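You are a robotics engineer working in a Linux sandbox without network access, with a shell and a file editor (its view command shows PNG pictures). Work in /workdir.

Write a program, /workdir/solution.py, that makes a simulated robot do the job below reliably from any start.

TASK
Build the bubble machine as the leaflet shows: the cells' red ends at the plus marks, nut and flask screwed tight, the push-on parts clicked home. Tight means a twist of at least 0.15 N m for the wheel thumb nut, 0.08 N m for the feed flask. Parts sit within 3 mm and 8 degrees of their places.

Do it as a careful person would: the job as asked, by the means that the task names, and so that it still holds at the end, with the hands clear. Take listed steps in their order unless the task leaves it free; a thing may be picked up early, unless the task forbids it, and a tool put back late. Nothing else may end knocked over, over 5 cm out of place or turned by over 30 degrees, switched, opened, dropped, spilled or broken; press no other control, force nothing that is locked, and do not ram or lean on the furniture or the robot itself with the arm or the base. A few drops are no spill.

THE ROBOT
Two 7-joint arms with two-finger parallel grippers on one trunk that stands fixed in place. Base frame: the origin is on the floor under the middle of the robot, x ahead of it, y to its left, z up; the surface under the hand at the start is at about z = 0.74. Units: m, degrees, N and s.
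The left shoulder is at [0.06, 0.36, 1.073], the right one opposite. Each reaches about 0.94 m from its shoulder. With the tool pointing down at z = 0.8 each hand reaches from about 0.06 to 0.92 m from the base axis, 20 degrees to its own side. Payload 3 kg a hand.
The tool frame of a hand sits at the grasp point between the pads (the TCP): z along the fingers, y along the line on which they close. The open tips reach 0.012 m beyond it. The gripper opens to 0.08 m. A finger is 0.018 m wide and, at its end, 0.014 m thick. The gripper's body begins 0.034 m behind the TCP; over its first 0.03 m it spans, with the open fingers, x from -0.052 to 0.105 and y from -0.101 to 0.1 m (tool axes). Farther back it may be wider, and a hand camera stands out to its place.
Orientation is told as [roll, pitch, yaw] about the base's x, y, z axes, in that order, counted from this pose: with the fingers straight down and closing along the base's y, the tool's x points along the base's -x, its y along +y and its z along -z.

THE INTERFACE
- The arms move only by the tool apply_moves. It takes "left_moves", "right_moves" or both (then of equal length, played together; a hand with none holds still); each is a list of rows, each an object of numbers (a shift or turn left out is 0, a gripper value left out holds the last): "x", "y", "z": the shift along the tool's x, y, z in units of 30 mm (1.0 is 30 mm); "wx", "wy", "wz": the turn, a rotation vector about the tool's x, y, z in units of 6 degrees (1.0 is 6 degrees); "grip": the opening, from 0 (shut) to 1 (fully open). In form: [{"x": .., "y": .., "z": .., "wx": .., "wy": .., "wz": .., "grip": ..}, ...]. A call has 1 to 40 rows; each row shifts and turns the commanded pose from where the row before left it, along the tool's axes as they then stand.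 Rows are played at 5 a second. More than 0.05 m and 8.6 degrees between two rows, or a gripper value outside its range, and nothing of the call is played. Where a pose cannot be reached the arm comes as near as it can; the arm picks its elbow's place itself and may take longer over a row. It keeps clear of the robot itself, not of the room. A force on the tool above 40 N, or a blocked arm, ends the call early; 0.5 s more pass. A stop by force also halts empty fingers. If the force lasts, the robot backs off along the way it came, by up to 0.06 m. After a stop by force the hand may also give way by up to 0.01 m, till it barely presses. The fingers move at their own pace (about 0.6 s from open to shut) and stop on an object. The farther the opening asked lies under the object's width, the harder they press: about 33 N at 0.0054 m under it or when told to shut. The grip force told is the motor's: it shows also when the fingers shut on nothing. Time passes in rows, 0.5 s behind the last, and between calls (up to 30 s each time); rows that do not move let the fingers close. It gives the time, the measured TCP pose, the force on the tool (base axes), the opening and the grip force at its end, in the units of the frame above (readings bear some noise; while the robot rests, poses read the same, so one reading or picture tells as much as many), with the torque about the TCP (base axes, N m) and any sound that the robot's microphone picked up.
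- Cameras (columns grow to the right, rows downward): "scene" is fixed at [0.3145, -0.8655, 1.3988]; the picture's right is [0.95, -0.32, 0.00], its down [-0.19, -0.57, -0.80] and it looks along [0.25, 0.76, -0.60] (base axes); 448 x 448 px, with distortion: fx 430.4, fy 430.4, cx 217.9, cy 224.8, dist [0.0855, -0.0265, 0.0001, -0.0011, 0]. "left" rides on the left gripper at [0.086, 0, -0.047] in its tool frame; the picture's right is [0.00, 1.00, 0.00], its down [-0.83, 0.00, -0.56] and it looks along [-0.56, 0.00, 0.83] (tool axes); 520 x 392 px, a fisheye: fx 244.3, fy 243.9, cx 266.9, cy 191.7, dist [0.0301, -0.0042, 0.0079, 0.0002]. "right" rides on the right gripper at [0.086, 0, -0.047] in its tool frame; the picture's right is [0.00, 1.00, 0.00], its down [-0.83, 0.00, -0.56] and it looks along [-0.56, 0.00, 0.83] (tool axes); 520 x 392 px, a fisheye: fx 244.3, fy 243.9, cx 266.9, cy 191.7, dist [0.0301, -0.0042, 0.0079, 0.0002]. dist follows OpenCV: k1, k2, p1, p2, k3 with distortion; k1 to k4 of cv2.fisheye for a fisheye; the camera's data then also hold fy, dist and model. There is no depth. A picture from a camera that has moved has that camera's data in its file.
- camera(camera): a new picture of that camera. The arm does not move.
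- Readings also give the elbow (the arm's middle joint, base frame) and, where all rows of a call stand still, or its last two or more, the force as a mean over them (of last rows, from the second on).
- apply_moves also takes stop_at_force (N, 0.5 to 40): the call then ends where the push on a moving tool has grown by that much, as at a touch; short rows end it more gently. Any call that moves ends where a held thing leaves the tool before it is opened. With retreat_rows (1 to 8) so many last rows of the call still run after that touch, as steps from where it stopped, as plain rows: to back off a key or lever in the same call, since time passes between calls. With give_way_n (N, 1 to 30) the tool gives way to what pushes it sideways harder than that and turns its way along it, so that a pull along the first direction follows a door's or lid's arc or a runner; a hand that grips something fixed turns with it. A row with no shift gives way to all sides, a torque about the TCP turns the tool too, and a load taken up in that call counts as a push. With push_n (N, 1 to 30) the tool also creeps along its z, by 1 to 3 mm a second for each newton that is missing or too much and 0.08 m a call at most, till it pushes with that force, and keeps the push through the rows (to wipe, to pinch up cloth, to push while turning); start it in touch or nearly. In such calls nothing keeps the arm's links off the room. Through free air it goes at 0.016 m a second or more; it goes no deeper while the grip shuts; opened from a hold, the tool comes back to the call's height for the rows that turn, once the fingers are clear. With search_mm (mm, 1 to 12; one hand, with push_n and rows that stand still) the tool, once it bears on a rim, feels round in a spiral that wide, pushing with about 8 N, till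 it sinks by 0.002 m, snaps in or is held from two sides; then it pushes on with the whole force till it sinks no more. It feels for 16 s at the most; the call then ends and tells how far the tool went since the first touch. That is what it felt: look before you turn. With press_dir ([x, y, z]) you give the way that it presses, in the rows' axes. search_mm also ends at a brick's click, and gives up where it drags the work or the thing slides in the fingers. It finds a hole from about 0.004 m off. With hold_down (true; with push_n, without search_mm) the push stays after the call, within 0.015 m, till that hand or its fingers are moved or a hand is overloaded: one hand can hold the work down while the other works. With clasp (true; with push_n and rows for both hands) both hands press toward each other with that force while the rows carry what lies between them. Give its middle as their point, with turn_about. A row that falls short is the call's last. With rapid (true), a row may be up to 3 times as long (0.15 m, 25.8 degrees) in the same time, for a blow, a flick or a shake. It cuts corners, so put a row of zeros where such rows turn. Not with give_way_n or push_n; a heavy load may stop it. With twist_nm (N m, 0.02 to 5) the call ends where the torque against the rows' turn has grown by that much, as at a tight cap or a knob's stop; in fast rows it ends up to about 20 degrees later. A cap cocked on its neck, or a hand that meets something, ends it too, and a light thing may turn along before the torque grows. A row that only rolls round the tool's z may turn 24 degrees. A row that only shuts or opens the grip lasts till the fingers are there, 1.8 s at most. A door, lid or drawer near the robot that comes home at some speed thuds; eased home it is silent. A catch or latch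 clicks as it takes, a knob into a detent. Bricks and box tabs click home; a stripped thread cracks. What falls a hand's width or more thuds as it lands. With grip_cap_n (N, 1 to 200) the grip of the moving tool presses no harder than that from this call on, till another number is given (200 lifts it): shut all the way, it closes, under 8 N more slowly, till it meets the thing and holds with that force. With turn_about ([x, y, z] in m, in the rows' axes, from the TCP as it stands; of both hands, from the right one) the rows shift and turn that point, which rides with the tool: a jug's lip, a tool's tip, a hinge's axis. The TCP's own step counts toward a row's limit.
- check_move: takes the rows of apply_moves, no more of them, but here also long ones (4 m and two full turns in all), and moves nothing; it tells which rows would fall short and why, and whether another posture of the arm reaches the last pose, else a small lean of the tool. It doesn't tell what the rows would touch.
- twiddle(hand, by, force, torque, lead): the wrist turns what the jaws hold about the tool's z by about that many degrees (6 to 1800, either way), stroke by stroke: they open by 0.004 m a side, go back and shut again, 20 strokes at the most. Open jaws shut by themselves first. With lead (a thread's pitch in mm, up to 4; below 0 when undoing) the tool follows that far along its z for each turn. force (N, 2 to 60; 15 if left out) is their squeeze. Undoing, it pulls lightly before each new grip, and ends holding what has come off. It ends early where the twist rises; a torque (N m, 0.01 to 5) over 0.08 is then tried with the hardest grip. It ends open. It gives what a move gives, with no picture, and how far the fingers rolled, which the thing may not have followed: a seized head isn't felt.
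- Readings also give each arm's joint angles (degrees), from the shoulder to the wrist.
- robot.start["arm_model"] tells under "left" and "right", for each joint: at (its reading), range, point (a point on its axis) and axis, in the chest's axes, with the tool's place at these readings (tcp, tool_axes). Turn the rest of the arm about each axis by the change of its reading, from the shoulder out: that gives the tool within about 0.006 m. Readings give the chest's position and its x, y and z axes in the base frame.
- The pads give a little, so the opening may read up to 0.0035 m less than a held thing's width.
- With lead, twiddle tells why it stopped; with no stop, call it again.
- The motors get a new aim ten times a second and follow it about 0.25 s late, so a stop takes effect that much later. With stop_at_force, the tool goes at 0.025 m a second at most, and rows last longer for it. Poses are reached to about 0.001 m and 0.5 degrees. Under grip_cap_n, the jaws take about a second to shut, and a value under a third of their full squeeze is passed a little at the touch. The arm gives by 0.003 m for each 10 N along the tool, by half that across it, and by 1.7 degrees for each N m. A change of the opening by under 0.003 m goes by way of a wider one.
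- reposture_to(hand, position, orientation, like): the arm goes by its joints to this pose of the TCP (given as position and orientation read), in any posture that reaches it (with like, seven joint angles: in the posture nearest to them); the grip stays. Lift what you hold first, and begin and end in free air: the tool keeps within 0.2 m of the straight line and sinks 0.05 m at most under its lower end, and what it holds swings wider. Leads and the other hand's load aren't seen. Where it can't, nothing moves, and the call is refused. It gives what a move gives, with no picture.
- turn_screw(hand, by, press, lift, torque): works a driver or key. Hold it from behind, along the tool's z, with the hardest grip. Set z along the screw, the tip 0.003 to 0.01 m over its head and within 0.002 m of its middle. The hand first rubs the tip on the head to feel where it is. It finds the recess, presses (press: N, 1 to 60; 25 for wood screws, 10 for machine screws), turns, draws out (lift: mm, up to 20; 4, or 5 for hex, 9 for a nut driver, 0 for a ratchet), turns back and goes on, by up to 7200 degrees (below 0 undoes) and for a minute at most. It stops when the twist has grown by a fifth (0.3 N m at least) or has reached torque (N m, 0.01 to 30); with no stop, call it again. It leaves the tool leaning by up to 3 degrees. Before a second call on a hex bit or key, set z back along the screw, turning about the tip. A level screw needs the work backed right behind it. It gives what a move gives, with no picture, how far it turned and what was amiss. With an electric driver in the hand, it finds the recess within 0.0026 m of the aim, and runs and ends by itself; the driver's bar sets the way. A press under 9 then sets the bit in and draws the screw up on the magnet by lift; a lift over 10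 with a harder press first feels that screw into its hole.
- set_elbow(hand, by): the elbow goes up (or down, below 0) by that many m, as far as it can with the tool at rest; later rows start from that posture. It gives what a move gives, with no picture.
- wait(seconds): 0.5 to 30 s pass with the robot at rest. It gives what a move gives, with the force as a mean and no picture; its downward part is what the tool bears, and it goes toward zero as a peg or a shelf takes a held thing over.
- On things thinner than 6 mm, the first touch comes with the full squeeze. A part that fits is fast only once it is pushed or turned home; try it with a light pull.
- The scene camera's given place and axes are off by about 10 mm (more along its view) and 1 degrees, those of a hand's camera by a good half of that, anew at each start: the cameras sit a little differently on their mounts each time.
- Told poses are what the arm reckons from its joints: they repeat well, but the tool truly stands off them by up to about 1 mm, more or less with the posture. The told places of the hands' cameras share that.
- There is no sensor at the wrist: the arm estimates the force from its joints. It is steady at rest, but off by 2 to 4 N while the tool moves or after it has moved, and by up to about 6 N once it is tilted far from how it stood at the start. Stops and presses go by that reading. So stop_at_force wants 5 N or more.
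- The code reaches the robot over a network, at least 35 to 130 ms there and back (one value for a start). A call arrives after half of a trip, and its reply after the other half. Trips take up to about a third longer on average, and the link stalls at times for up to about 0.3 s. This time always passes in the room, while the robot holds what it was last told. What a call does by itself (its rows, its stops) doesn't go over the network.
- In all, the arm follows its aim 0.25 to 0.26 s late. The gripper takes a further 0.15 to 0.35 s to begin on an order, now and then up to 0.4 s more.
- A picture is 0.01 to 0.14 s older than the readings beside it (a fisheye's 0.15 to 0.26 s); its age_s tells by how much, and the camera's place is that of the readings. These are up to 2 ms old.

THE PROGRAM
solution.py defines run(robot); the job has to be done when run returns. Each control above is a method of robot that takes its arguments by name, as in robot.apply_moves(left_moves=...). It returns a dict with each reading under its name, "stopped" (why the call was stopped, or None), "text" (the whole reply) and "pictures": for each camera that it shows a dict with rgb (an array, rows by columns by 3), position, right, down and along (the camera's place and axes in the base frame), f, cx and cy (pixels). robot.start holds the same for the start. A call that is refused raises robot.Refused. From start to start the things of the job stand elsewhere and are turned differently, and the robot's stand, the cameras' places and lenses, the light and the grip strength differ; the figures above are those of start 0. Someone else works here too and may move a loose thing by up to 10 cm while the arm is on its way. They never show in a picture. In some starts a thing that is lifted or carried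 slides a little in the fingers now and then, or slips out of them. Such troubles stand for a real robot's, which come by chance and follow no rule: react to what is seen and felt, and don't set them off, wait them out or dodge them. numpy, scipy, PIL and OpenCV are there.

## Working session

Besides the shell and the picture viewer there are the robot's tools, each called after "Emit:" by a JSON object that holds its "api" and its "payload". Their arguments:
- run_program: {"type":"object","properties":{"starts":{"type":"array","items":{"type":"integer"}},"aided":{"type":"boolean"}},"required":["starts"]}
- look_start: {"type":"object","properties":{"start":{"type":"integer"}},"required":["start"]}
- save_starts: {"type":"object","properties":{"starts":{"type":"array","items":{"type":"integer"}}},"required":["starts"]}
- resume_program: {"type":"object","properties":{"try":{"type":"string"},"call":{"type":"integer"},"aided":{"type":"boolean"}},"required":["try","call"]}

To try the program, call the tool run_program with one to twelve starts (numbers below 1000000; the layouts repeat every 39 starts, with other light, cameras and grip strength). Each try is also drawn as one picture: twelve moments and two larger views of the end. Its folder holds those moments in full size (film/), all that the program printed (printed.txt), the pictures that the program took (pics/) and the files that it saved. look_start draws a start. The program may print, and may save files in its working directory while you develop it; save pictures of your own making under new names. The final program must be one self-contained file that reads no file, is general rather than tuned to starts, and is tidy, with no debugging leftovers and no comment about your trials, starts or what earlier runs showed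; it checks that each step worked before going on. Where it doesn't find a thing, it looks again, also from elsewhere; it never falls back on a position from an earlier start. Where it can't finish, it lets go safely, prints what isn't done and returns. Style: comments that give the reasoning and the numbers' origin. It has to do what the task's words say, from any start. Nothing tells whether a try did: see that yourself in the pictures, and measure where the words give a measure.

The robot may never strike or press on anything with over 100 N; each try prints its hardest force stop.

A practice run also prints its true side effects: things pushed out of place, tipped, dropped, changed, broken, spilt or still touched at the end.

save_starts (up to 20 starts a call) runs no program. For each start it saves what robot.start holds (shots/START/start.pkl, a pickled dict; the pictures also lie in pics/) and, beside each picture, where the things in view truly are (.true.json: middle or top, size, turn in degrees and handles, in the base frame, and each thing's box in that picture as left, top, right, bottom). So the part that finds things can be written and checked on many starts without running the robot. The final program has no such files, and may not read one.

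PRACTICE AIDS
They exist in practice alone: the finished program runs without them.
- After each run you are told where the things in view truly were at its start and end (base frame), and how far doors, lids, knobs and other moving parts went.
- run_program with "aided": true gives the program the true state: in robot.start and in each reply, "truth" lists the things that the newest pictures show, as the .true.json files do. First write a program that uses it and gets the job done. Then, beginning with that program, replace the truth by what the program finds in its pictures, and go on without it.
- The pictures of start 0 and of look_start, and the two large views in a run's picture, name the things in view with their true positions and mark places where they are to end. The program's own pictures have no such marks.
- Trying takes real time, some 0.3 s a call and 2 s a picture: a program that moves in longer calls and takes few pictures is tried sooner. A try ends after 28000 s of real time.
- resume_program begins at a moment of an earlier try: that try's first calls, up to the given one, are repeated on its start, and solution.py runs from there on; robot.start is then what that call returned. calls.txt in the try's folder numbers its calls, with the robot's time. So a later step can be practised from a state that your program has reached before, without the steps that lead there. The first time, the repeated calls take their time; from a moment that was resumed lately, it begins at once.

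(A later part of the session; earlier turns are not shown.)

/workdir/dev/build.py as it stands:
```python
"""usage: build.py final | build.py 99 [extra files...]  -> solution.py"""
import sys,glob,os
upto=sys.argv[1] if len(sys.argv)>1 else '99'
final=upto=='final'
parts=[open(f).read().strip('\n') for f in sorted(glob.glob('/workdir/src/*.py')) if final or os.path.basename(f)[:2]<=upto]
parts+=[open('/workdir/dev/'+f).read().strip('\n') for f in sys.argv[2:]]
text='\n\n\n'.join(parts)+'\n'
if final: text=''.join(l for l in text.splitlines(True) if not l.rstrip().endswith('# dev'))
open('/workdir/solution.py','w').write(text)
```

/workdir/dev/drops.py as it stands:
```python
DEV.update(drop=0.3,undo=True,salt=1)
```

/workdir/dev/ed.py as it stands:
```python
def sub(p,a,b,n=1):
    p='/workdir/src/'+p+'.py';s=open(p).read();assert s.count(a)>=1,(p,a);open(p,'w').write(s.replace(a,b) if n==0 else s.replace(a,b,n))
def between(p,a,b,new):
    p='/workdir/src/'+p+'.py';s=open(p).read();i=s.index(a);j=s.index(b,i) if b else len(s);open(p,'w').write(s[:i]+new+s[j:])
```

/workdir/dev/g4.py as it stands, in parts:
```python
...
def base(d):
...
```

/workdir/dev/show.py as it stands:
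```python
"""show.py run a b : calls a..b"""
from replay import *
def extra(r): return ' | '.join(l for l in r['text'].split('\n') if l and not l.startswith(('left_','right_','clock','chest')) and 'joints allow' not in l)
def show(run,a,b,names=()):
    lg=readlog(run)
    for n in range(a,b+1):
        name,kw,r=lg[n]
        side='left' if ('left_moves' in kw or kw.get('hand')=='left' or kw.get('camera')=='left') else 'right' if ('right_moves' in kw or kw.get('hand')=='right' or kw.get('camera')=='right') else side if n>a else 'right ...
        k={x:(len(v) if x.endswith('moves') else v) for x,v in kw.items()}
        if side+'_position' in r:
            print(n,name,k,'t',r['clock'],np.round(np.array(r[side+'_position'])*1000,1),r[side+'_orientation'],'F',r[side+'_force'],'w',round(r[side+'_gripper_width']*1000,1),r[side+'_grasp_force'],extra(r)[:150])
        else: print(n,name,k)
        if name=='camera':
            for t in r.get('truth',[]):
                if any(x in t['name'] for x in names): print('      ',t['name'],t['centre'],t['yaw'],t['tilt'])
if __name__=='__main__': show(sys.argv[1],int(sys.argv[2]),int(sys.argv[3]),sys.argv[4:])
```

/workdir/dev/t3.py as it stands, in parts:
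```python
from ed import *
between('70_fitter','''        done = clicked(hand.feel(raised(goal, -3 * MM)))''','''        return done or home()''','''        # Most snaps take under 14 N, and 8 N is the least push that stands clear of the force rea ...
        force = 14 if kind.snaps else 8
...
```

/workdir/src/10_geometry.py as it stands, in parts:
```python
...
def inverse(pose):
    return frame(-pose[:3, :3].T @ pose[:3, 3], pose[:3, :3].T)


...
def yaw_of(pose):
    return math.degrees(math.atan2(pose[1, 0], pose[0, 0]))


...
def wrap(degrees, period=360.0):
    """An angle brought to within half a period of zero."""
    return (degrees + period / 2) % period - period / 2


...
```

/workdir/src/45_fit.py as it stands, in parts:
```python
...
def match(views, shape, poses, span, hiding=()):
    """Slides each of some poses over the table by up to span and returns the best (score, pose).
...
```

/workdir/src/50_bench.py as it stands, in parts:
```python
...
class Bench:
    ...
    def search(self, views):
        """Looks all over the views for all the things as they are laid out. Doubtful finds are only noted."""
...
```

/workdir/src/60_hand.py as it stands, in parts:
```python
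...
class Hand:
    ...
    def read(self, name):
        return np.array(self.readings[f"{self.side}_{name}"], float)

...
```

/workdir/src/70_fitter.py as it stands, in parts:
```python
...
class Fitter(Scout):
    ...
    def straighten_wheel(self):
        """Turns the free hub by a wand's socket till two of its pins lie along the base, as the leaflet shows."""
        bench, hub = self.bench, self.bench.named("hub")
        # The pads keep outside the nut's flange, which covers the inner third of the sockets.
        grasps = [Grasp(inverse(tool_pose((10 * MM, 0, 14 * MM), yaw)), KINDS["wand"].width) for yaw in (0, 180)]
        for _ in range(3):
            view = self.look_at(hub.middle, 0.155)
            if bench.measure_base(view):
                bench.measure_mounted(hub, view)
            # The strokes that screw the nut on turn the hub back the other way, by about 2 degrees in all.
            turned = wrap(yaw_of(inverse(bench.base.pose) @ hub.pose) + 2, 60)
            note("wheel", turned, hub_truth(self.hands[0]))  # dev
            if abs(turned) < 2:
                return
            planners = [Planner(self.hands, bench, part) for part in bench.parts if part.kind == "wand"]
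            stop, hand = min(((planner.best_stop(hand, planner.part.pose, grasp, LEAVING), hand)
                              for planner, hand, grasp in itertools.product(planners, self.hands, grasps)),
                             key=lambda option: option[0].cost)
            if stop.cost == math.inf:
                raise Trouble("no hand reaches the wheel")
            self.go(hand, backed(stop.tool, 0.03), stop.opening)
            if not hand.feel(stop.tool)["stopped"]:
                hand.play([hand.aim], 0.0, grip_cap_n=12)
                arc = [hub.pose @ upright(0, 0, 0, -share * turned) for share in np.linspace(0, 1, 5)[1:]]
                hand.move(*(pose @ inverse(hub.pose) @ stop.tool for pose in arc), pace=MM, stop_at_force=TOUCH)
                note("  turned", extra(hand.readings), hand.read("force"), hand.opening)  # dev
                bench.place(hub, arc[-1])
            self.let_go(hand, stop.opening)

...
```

View /workdir/v/a.png

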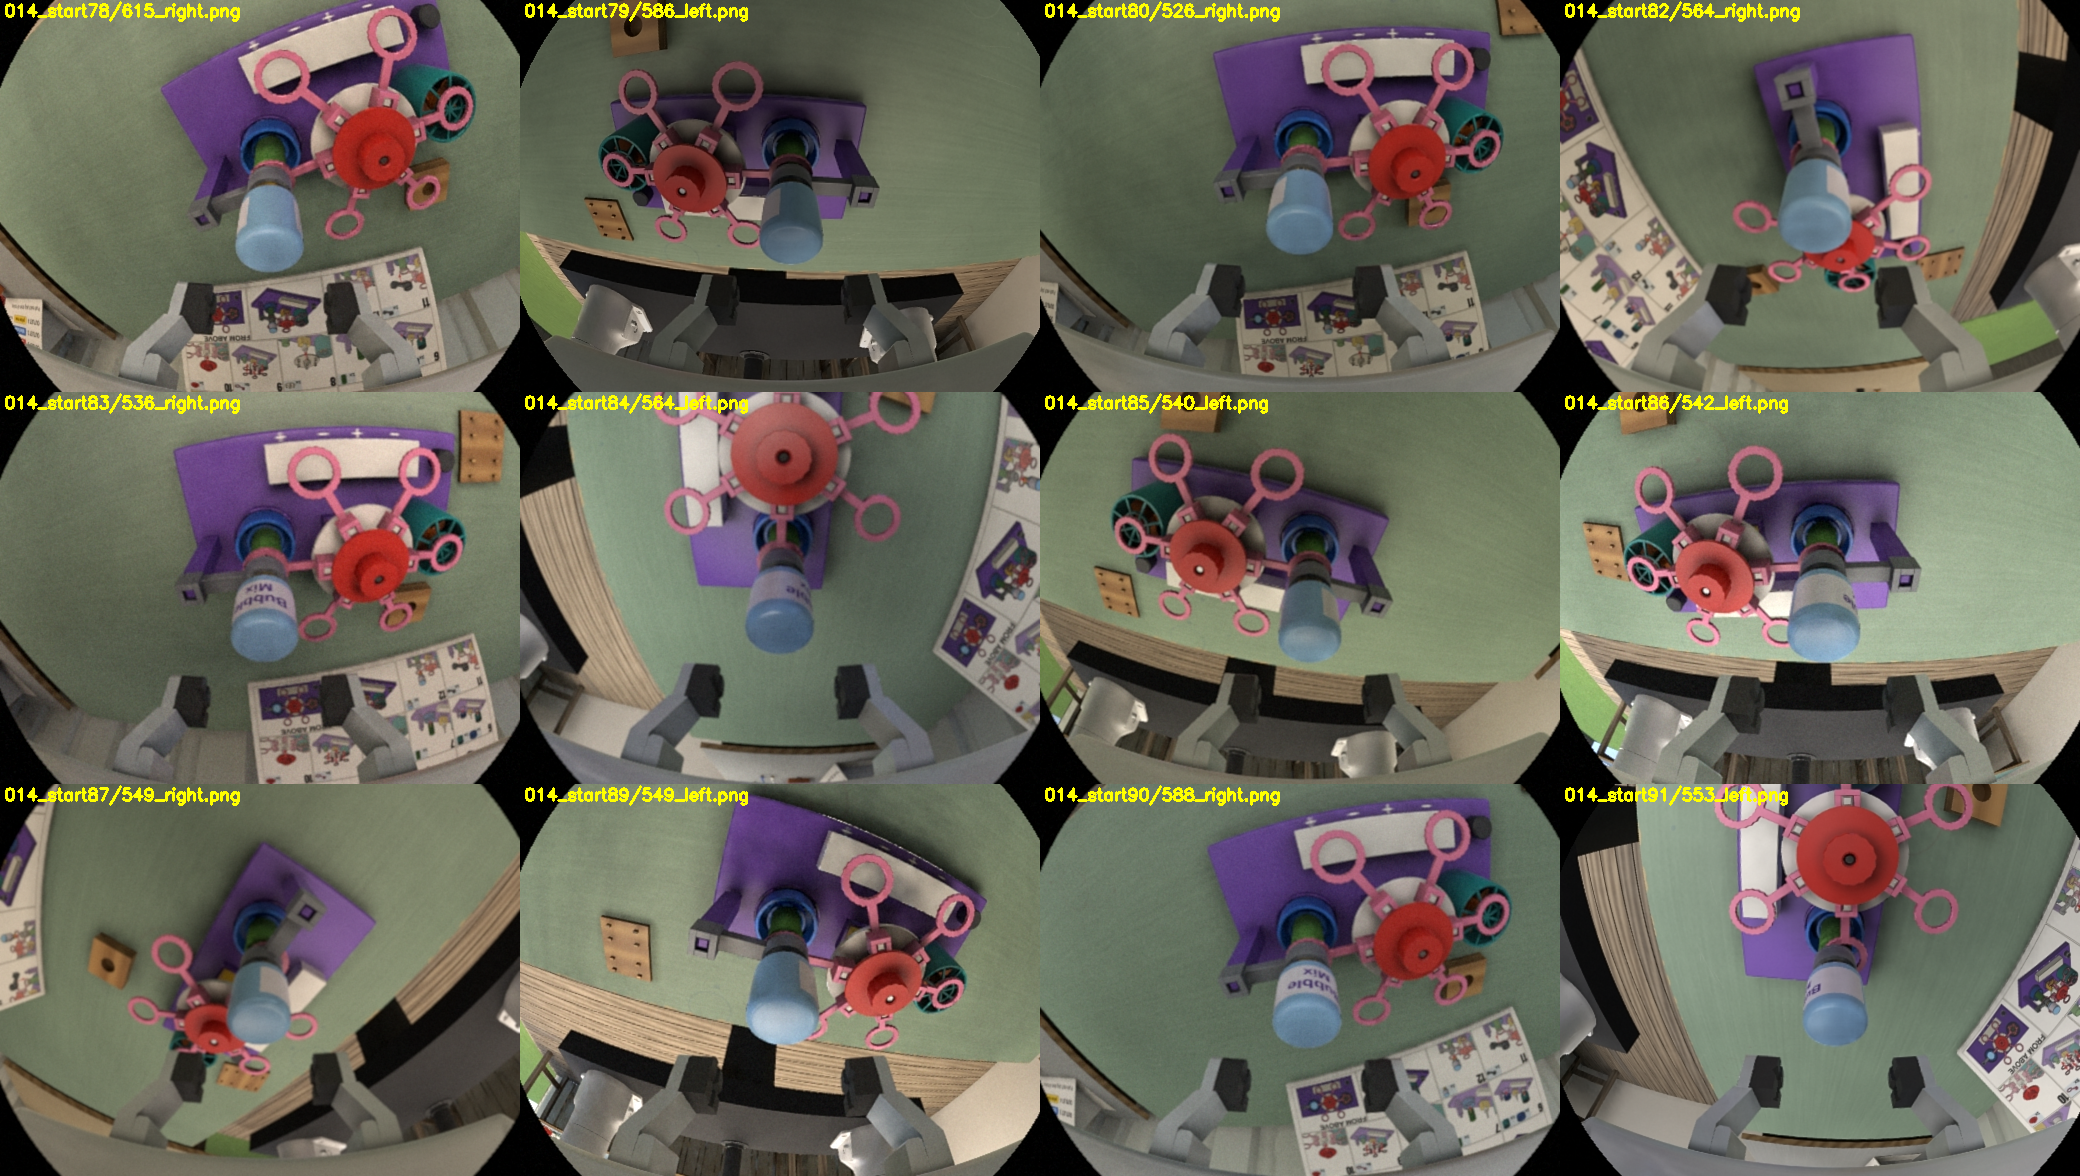

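```bash
cd /workdir; python - <<'E'
import glob,re
for f in sorted(glob.glob('runs/01[0-4]*/notes.txt')+glob.glob('runs/00[7-9]*/notes.txt')):
    L=open(f).read().split('\n')
    i=[k for k,l in enumerate(L) if 'seated nut' in l]
    if not i: continue
    i=i[0];P=[l for l in L[:i] if 'parent hub' in l]
    try: a,b=[((float(l.split()[-1])+30)%60-30) for l in P[-2:]]
    except Exception: continue
    tw=[re.search(r'\[(.*?)\]',l)[1] for l in L[i-9:i] if 'twiddle' in l]
    after=[l.strip()[:110] for l in L[i:] if ' wheel ' in l or '  turned' in l]
    print(f[5:16],'%5.1f -> %5.1f  d %5.1f'%(a,b,b-a),tw,after)
E
```

```text
010_start1/  -0.3 ->   1.6  d   1.9 ['-1.4 -0.1 4.5', '-0.9 -0.3 4.1', '-0.7 -0.6 3.6'] ['611 wheel 1.66 hub 2.0']
010_start20   0.3 ->   3.1  d   2.8 ['-1.1 -2.2 4.9', '-1.5 -1.3 2.2', '-1.5 -1.9 1.9'] []
010_start37  -1.9 ->   0.5  d   2.5 ['-1.0 -0.8 9.5', '-0.5 -2.1 9.5', '-0.4 -1.8 9.4'] ['1258 wheel 0.58 hub 1.0']
010_start4/   5.4 ->  10.2  d   4.8 ['-1.1 0.8 1.9', '-0.38 0.44 0.53', '0.32 -0.16 0.43'] ['1295 wheel 9.82 hub 10.0', '1305 wheel 9.04 hub 9.0', '1316 wheel 9.08 hub 9.0']
010_start9/  -2.4 ->  -3.6  d  -1.2 ['1.2 -0.3 2.9', '0.80 0.12 0.10', '1.3 -1.0 0.1'] ['1083 wheel -3.34 hub ?', '1089   turned  [2.7 1.4 -1.1] 13.70', '1096 wheel -2.66 hub ?']
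013_start42  -1.2 ->   0.9  d   2.1 ['-1.4 1.5 2.7', '-0.3 1.0 1.7', '0.5 0.4 1.4'] []
013_start49  -1.7 ->   1.7  d   3.4 ['-0.7 -1.0 3.4', '0.04 0.14 0.24', '-0.26 -1.16 -0.16'] []
013_start53  -1.3 ->   1.0  d   2.3 ['-0.2 0.3 5.4', '0.8 -0.2 4.1', '-0.4 -1.3 5.8'] []
013_start55  -2.2 ->   2.3  d   4.5 ['-0.9 1.0 3.0', '-0.86 0.33 0.18', '-0.26 -0.47 -0.12'] []
013_start56  -1.5 ->   2.9  d   4.5 ['1.0 1.4 3.6', '0.2 0.9 2.3', '0.3 0.7 2.1'] []
013_start57  -2.2 ->   1.3  d   3.5 ['0.2 -1.5 4.2', '-0.7 -1.2 2.2', '-0.5 -0.9 2.4'] []
013_start60  -1.7 ->   0.0  d   1.7 ['-0.1 -0.1 4.0', '-0.5 -0.1 3.5', '-0.2 -0.0 3.3'] []
013_start61  -2.2 ->  -0.6  d   1.6 ['-0.2 0.4 4.6', '-1.0 0.1 3.0', '-0.7 1.0 3.0'] []
013_start68  -1.5 ->  -1.3  d   0.2 ['0.8 -0.6 5.4', '2.4 -0.6 5.5', '2.5 0.1 5.8'] []
013_start69  -1.1 ->   2.0  d   3.1 ['-0.4 0.3 3.5', '-0.7 -0.0 2.4', '-0.9 -0.4 2.6'] []
013_start72  -1.2 ->   2.6  d   3.8 ['-1.4 0.3 3.2', '-1.17 0.82 0.96', '-0.87 0.62 1.06'] []
013_start77  -2.6 ->   1.4  d   4.0 ['-1.0 0.2 3.6', '-1.4 -0.0 2.3', '-1.3 -1.0 2.2'] []
014_start78  -2.4 ->   1.7  d   4.1 ['-0.3 0.9 2.6', '-0.3 1.1 1.7', '-0.19 -0.00 1.06'] []
014_start79  -2.3 ->   0.6  d   2.9 ['-0.5 0.3 4.7', '-1.7 0.5 4.4', '-1.1 -0.1 4.7'] []
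014_start80  -2.7 ->  -0.0  d   2.7 ['-0.3 1.5 5.2', '-0.2 1.8 4.4', '0.3 1.7 4.3'] []
014_start82  -2.5 ->   2.0  d   4.5 ['-1.6 -0.9 2.6', '-0.16 -0.90 0.55', '0.14 -1.00 0.05'] []
014_start83  -2.3 ->  -0.8  d   1.5 ['-0.7 1.4 3.1', '-1.0 0.1 1.4', '-0.8 0.2 1.6'] []
014_start84  -1.8 ->  -0.7  d   1.1 ['-1.4 1.3 3.1', '-0.6 1.0 2.8', '-0.4 1.0 2.5'] []
014_start85  -0.3 ->   2.0  d   2.3 ['-0.8 -0.1 5.0', '0.2 -0.8 3.7', '-0.7 -1.3 3.6'] []
014_start86  -1.5 ->  -0.2  d   1.2 ['0.7 0.2 3.6', '0.1 0.4 1.8', '-0.7 0.4 1.5'] []
014_start87  -2.3 ->  -3.9  d  -1.5 ['-0.7 -0.1 2.3', '1.00 -0.99 0.61', '0.70 -0.59 0.51'] []
014_start89  -1.7 ->   2.6  d   4.3 ['0.2 0.8 4.4', '-0.7 0.8 1.9', '-0.6 0.6 1.7'] []
014_start90  -2.4 ->   2.9  d   5.4 ['-1.8 1.5 3.4', '-1.4 0.7 1.7', '-1.04 0.88 1.18'] []
014_start91  -1.6 ->   6.0  d   7.6 ['-1.3 -0.3 3.5', '-1.6 -2.1 2.4', '-1.2 -2.1 2.3'] []
```

View /workdir/v/b.png

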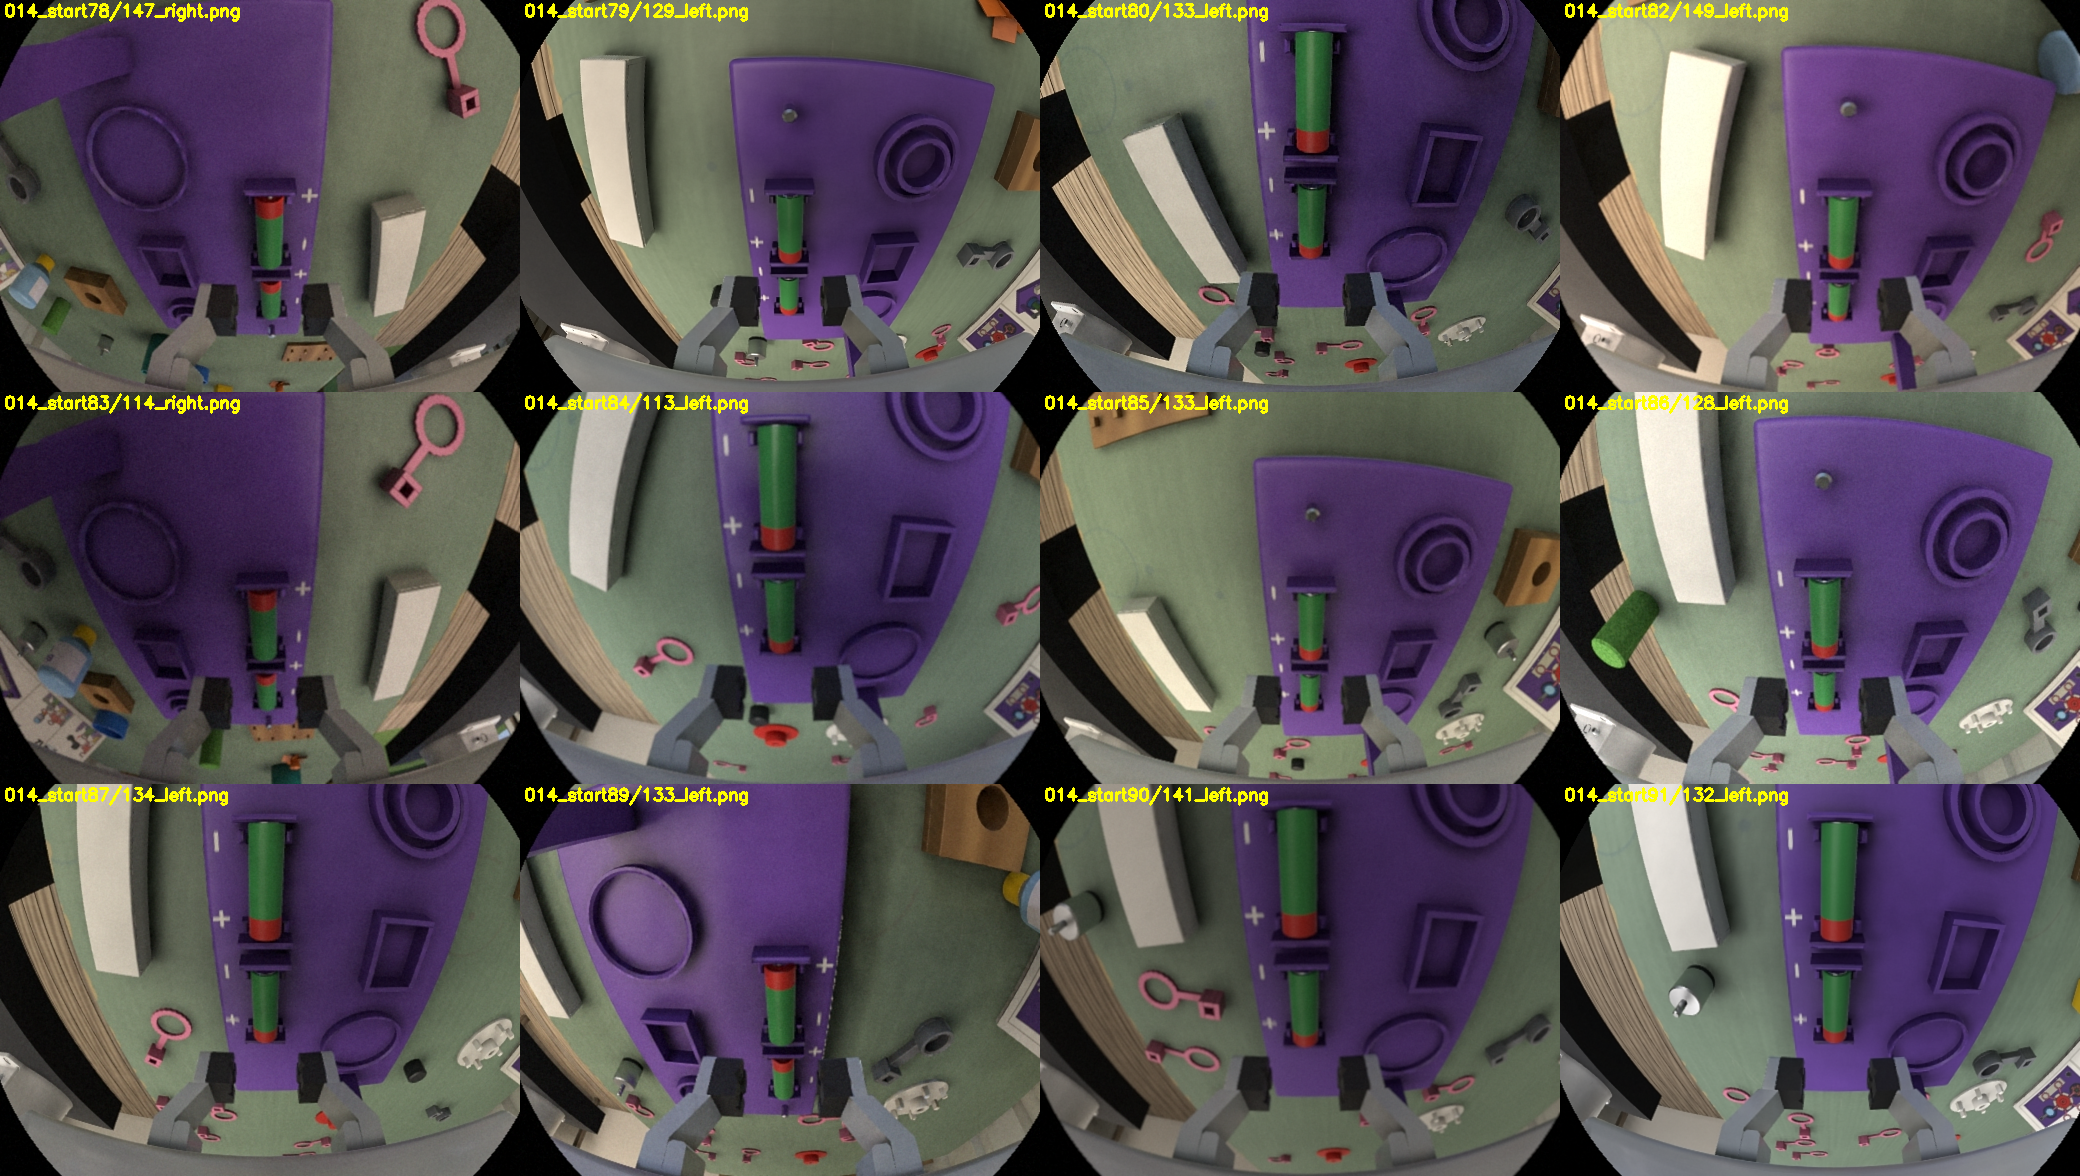

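```bash
cd /workdir; grep -h -E "twiddle.*hub |undo| wheel " runs/010*/notes.txt runs/009*/notes.txt runs/008*/notes.txt 2>/dev/null | sed 's/stopped: the twist at the wrist rose to the //' | cut -c1-170 | head -70; cd dev; python show.py 014_start91 438 446 | cut -c1-230
```

```text
530 wheel 5.01 hub 5.0
543 wheel 0.25 hub 0.0
560   twiddle 2275.20 [-1.4 -0.1 4.5] [1.5 0.5 -2.6] 42.50 fingers rolled: 1090.0 | strokes: 7 hub 2.0
562   twiddle 2275.20 [-0.9 -0.3 4.1] [-0.6 2.2 -3.1] 42.50 fingers rolled: 900.0 | strokes: 6 hub 1.0
564   twiddle 2275.20 [-0.7 -0.6 3.6] [0.1 1.5 -1.0] 43.00 fingers rolled: 185.0 | strokes: 4 | torque asked for hub 2.0
602   twiddle 452.86 [0.07 -0.82 -0.53] [1.00 -0.30 1.20] 51.50 fingers rolled: 493.0 | strokes: 5 | torque asked for hub 2.0
611 wheel 1.66 hub 2.0
322 TROUBLE the wheel hub has turned in the fingers
325 TROUBLE 2 the wheel hub slipped out of the fingers
339 TROUBLE the fingers met something on their way down to the wheel hub
245 TROUBLE the wheel gearbox has turned in the fingers
765 wheel 4.96 hub 5.0
776 wheel -0.13 hub 0.0
792   twiddle 10271.98 [0.3 0.6 1.8] [-2.7 -0.5 -0.5] 41.90 fingers rolled: 1040.0 | strokes: 7 hub -2.0
794   twiddle 10271.98 [0.2 1.5 -0.2] [-2.4 -0.7 -0.2] 41.90 fingers rolled: 900.0 | strokes: 6 hub -1.0
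796   twiddle 10271.98 [-0.0 1.6 0.3] [-1.10 -0.70 -0.80] 41.90 fingers rolled: 235.0 | strokes: 4 | torque asked for hub 0.0
797   undo [-0.2 2.5 5.6] [-0.90 -0.50 -0.80] 41.70 fingers rolled: -850.0 | strokes: 6
798   undo [-1.1 2.5 9.8] [-2.4 0.2 0.1] 41.60 fingers rolled: -720.0 | strokes: 5
799   undo [-1.5 1.4 17.5] [-0.20 0.20 -1.00] 26.70 fingers rolled: -720.0 | strokes: 5 | stopped: it has come off its thread and is still held
809   twiddle 2082.83 [-1.1 -2.2 4.9] [-0.9 0.4 -1.5] 41.50 fingers rolled: 1040.0 | strokes: 7 hub 1.0
811   twiddle 2082.83 [-1.5 -1.3 2.2] [-0.80 0.00 -0.70] 41.50 fingers rolled: 900.0 | strokes: 6 hub 1.0
813   twiddle 2082.83 [-1.5 -1.9 1.9] [-1.3 -0.1 -0.9] 41.90 fingers rolled: 262.0 | strokes: 4 | torque asked for hub 3.0
216 TROUBLE the wheel gearbox slipped out of the fingers
248 TROUBLE the fingers didn't close on the wheel gearbox
264 TROUBLE the fingers didn't close on the wheel gearbox
 97 TROUBLE the fingers didn't close on the wheel gearbox
113 TROUBLE the fingers didn't close on the wheel gearbox
129 TROUBLE the fingers didn't close on the wheel gearbox
145 TROUBLE the fingers didn't close on the wheel gearbox
162 TROUBLE the fingers didn't close on the wheel gearbox
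178 TROUBLE the fingers didn't close on the wheel gearbox
195 TROUBLE the fingers didn't close on the wheel gearbox
212 TROUBLE the fingers didn't close on the wheel gearbox
228 TROUBLE the fingers didn't close on the wheel gearbox
245 TROUBLE the fingers didn't close on the wheel gearbox
262 TROUBLE the fingers didn't close on the wheel gearbox
278 TROUBLE the fingers didn't close on the wheel gearbox
1191 wheel -1.66 hub -1.0
1208   twiddle 3649.37 [-1.0 -0.8 9.5] [-3.4 1.4 1.5] 41.60 fingers rolled: 1100.0 | strokes: 7 hub -2.0
1210   twiddle 3649.37 [-0.5 -2.1 9.5] [-3.6 2.1 2.8] 41.60 fingers rolled: 900.0 | strokes: 6 hub -1.0
1212   twiddle 3649.37 [-0.4 -1.8 9.4] [-2.9 0.1 2.1] 41.40 fingers rolled: 210.0 | strokes: 5 | torque asked for hub 1.0
1250   twiddle 424.14 [0.92 0.83 -0.67] [-3.3 -0.3 1.4] 51.20 fingers rolled: 524.0 | strokes: 6 | torque asked for hub 1.0
1258 wheel 0.58 hub 1.0
101 TROUBLE the fingers didn't close on the wheel gearbox
117 TROUBLE the fingers didn't close on the wheel gearbox
133 TROUBLE the fingers didn't close on the wheel gearbox
149 TROUBLE the fingers didn't close on the wheel gearbox
165 TROUBLE the fingers didn't close on the wheel gearbox
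181 TROUBLE the fingers didn't close on the wheel gearbox
197 TROUBLE the fingers didn't close on the wheel gearbox
213 TROUBLE the fingers didn't close on the wheel gearbox
229 TROUBLE the fingers didn't close on the wheel gearbox
245 TROUBLE the fingers didn't close on the wheel gearbox
261 TROUBLE the fingers didn't close on the wheel gearbox
277 TROUBLE the fingers didn't close on the wheel gearbox
528 TROUBLE the wheel hub slipped out of the fingers
542 TROUBLE the fingers met something on their way down to the wheel hub
1176 wheel 4.64 hub 5.0
1188 wheel 4.99 hub 5.0
1201 wheel 3.96 hub 4.0
1225   twiddle 2064.00 [-1.1 0.8 1.9] [-1.7 1.2 -0.7] 41.90 fingers rolled: 1120.0 | strokes: 7 hub 6.0
1227   twiddle 2064.00 [-0.38 0.44 0.53] [-1.5 1.0 -1.0] 41.90 fingers rolled: 900.0 | strokes: 6 hub 9.0
1229   twiddle 2064.00 [0.32 -0.16 0.43] [-1.3 1.1 0.1] 42.10 fingers rolled: 135.0 | strokes: 3 | torque asked for hub 10.0
1285   twiddle 437.71 [0.7 -1.9 -1.4] [-1.4 0.1 -1.8] 51.20 fingers rolled: 492.0 | strokes: 5 | torque asked for hub 10.0
1295 wheel 9.82 hub 10.0
1305 wheel 9.04 hub 9.0
1316 wheel 9.08 hub 9.0
950 TROUBLE the wheel thumb nut slipped out of the fingers
986 wheel 7.91 hub ?
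997 wheel -0.54 hub ?
438 camera {'camera': 'right'}
439 apply_moves {'right_moves': 3} t 860.4 [594.9 -88.7 872.5] [0.0, 0.3, 103.3] F [-1.0, -1.1, 0.4] w 26.6 27.6 
440 apply_moves {'right_moves': 7, 'stop_at_force': 7.0} t 862.2 [594.8 -88.5 859.3] [0.1, 0.3, 103.3] F [-0.4, -1.3, -0.4] w 26.6 28.1 stopped in row 6 (right hand): the force on the tool changed by as much as was asked; the comm
441 twiddle {'hand': 'right', 'by': 1800, 'lead': 1, 'torque': 0.2} t 930.9 [593.5 -89.4 857.2] [0.5, 0.2, -107.3] F [-0.3, -1.8, -0.1] w 41.8 0.1 fingers rolled: 1110.0 | strokes: 7
442 twiddle {'hand': 'right', 'by': 1800, 'lead': 1, 'torque': 0.2} t 997.7 [593.2 -91.2 856.1] [0.8, 0.6, -107.7] F [1.2, -0.3, -1.9] w 41.8 0.0 fingers rolled: 900.0 | strokes: 6
443 twiddle {'hand': 'right', 'by': 1800, 'lead': 1, 'torque': 0.2} t 1025.0 [593.6 -91.2 856. ] [0.8, -0.6, -45.7] F [-0.3, -1.4, -0.6] w 42.0 0.0 fingers rolled: 136.0 | strokes: 3 | stopped: the twist at the wrist rose to the t
444 apply_moves {'right_moves': 1} t 1026.7 [593.6 -91.2 856. ] [0.8, -0.6, -45.7] F [-0.3, -1.3, -0.7] w 41.0 0.1 
445 apply_moves {'right_moves': 5} t 1028.3 [592.3 -91.3 901. ] [0.8, -0.6, -45.7] F [0.7, -1.2, -3.8] w 41.0 0.1 
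446 apply_moves {'right_moves': 5} t 1030.0 [592.6 -91.2 901.4] [0.3, -0.9, -5.4] F [-1.0, -0.3, -1.2] w 41.0 0.0 
```

```bash
cd /workdir; cat > dev/ins.py <<'E'
"""ins.py batch... : per kind, how insertions went"""
import glob,re,sys,collections
C=collections.defaultdict(collections.Counter);low=[]
for b in sys.argv[1:]:
  for f in sorted(glob.glob(f'/workdir/runs/{b}*/notes.txt')):
    kind=None;tr=[]
    for l in open(f):
        w=l.split()
        if len(w)>2 and w[2] in('mount','RELAY'): kind=w[1] if w[2]=='mount' else None;tr=[]
        elif kind and w[1]=='hold': tr.append(0);ha=float(w[2]);low.append((ha,kind,'hold',f[14:26],w[0]))
        elif kind and re.match(r'\s*\d+     \[',l) and tr: tr[-1]+=1
        elif kind and w[1]=='seated': C[kind][tuple(tr)]+=1;low.append((float(w[3]),kind,'seated',f[14:26],w[0]))
        elif kind and w[1]=='hover': low.append((float(w[2]),kind,'hover',f[14:26],w[0]))
        elif kind and "go home" in l: C[kind]['FAIL']+=1
for k,c in C.items(): print(k,dict(c))
for x in sorted(low)[:24]: print(x)
E
python dev/ins.py 013 014
```

```text
cell {(1,): 43, (2,): 5}
knob {(2,): 5, (1,): 19}
cover {(1,): 17, (2,): 6, (3,): 1}
gearbox {(1,): 23, (2,): 1}
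motor {(1,): 16, (2,): 7, (3,): 1}
fan {(1,): 21, (2,): 3}
dish {(1,): 22, (2,): 2}
duct {(1,): 24}
wick {(1,): 24}
hub {(1,): 24}
wand {(2, 1): 2, (1,): 127, (2,): 9, (2, 2): 1, (3, 3): 1, (3, 1): 3, 'FAIL': 1, (3, 2): 1}
nut {(1,): 21, (2,): 3}
arm {(1,): 19, (2,): 5}
flask {(1,): 24}
(0.0, 'cell', 'hover', '013_start68/', '61')
(0.0, 'cell', 'hover', '014_start90/', '78')
(0.0, 'motor', 'hover', '014_start91/', '169')
(0.0, 'wand', 'hover', '013_start72/', '347')
(0.0, 'wand', 'hover', '014_start86/', '387')
(0.18, 'fan', 'hold', '013_start57/', '207')
(0.22, 'fan', 'hold', '013_start57/', '212')
(0.49, 'dish', 'seated', '013_start72/', '251')
(0.5, 'motor', 'seated', '014_start79/', '225')
(0.52, 'motor', 'seated', '014_start78/', '226')
(0.52, 'motor', 'seated', '014_start87/', '187')
(0.53, 'arm', 'hold', '014_start90/', '508')
(0.53, 'wand', 'hold', '013_start72/', '433')
(0.54, 'motor', 'seated', '013_start72/', '213')
(0.55, 'motor', 'seated', '014_start84/', '198')
(0.55, 'wand', 'hold', '013_start61/', '477')
(0.56, 'wand', 'seated', '014_start83/', '335')
(0.56, 'wand', 'seated', '014_start87/', '347')
(0.57, 'arm', 'hold', '013_start77/', '500')
(0.58, 'cell', 'seated', '013_start56/', '152')
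(0.58, 'dish', 'seated', '014_start87/', '254')
(0.58, 'wand', 'hold', '014_start91/', '384')
(0.59, 'dish', 'seated', '014_start78/', '262')
(0.59, 'motor', 'hover', '014_start91/', '191')
```

```bash
cd /workdir/dev; cat > t4.py <<'E'
from ed import *
sub('70_fitter','''by about 2 degrees in all.
            turned = wrap(yaw_of(inverse(bench.base.pose) @ hub.pose) + 2, 60)''','''by about 3 degrees in all.
            turned = wrap(yaw_of(inverse(bench.base.pose) @ hub.pose) + 3, 60)''')
sub('70_fitter','if abs(turned) < 2:','if abs(turned) < 1.5:')
E
python t4.py; echo 'DEV.update(drop=0.35,undo=False,salt=3)' > drops.py; python build.py 99 rec.py drops.py
```

```text
(no output)
```

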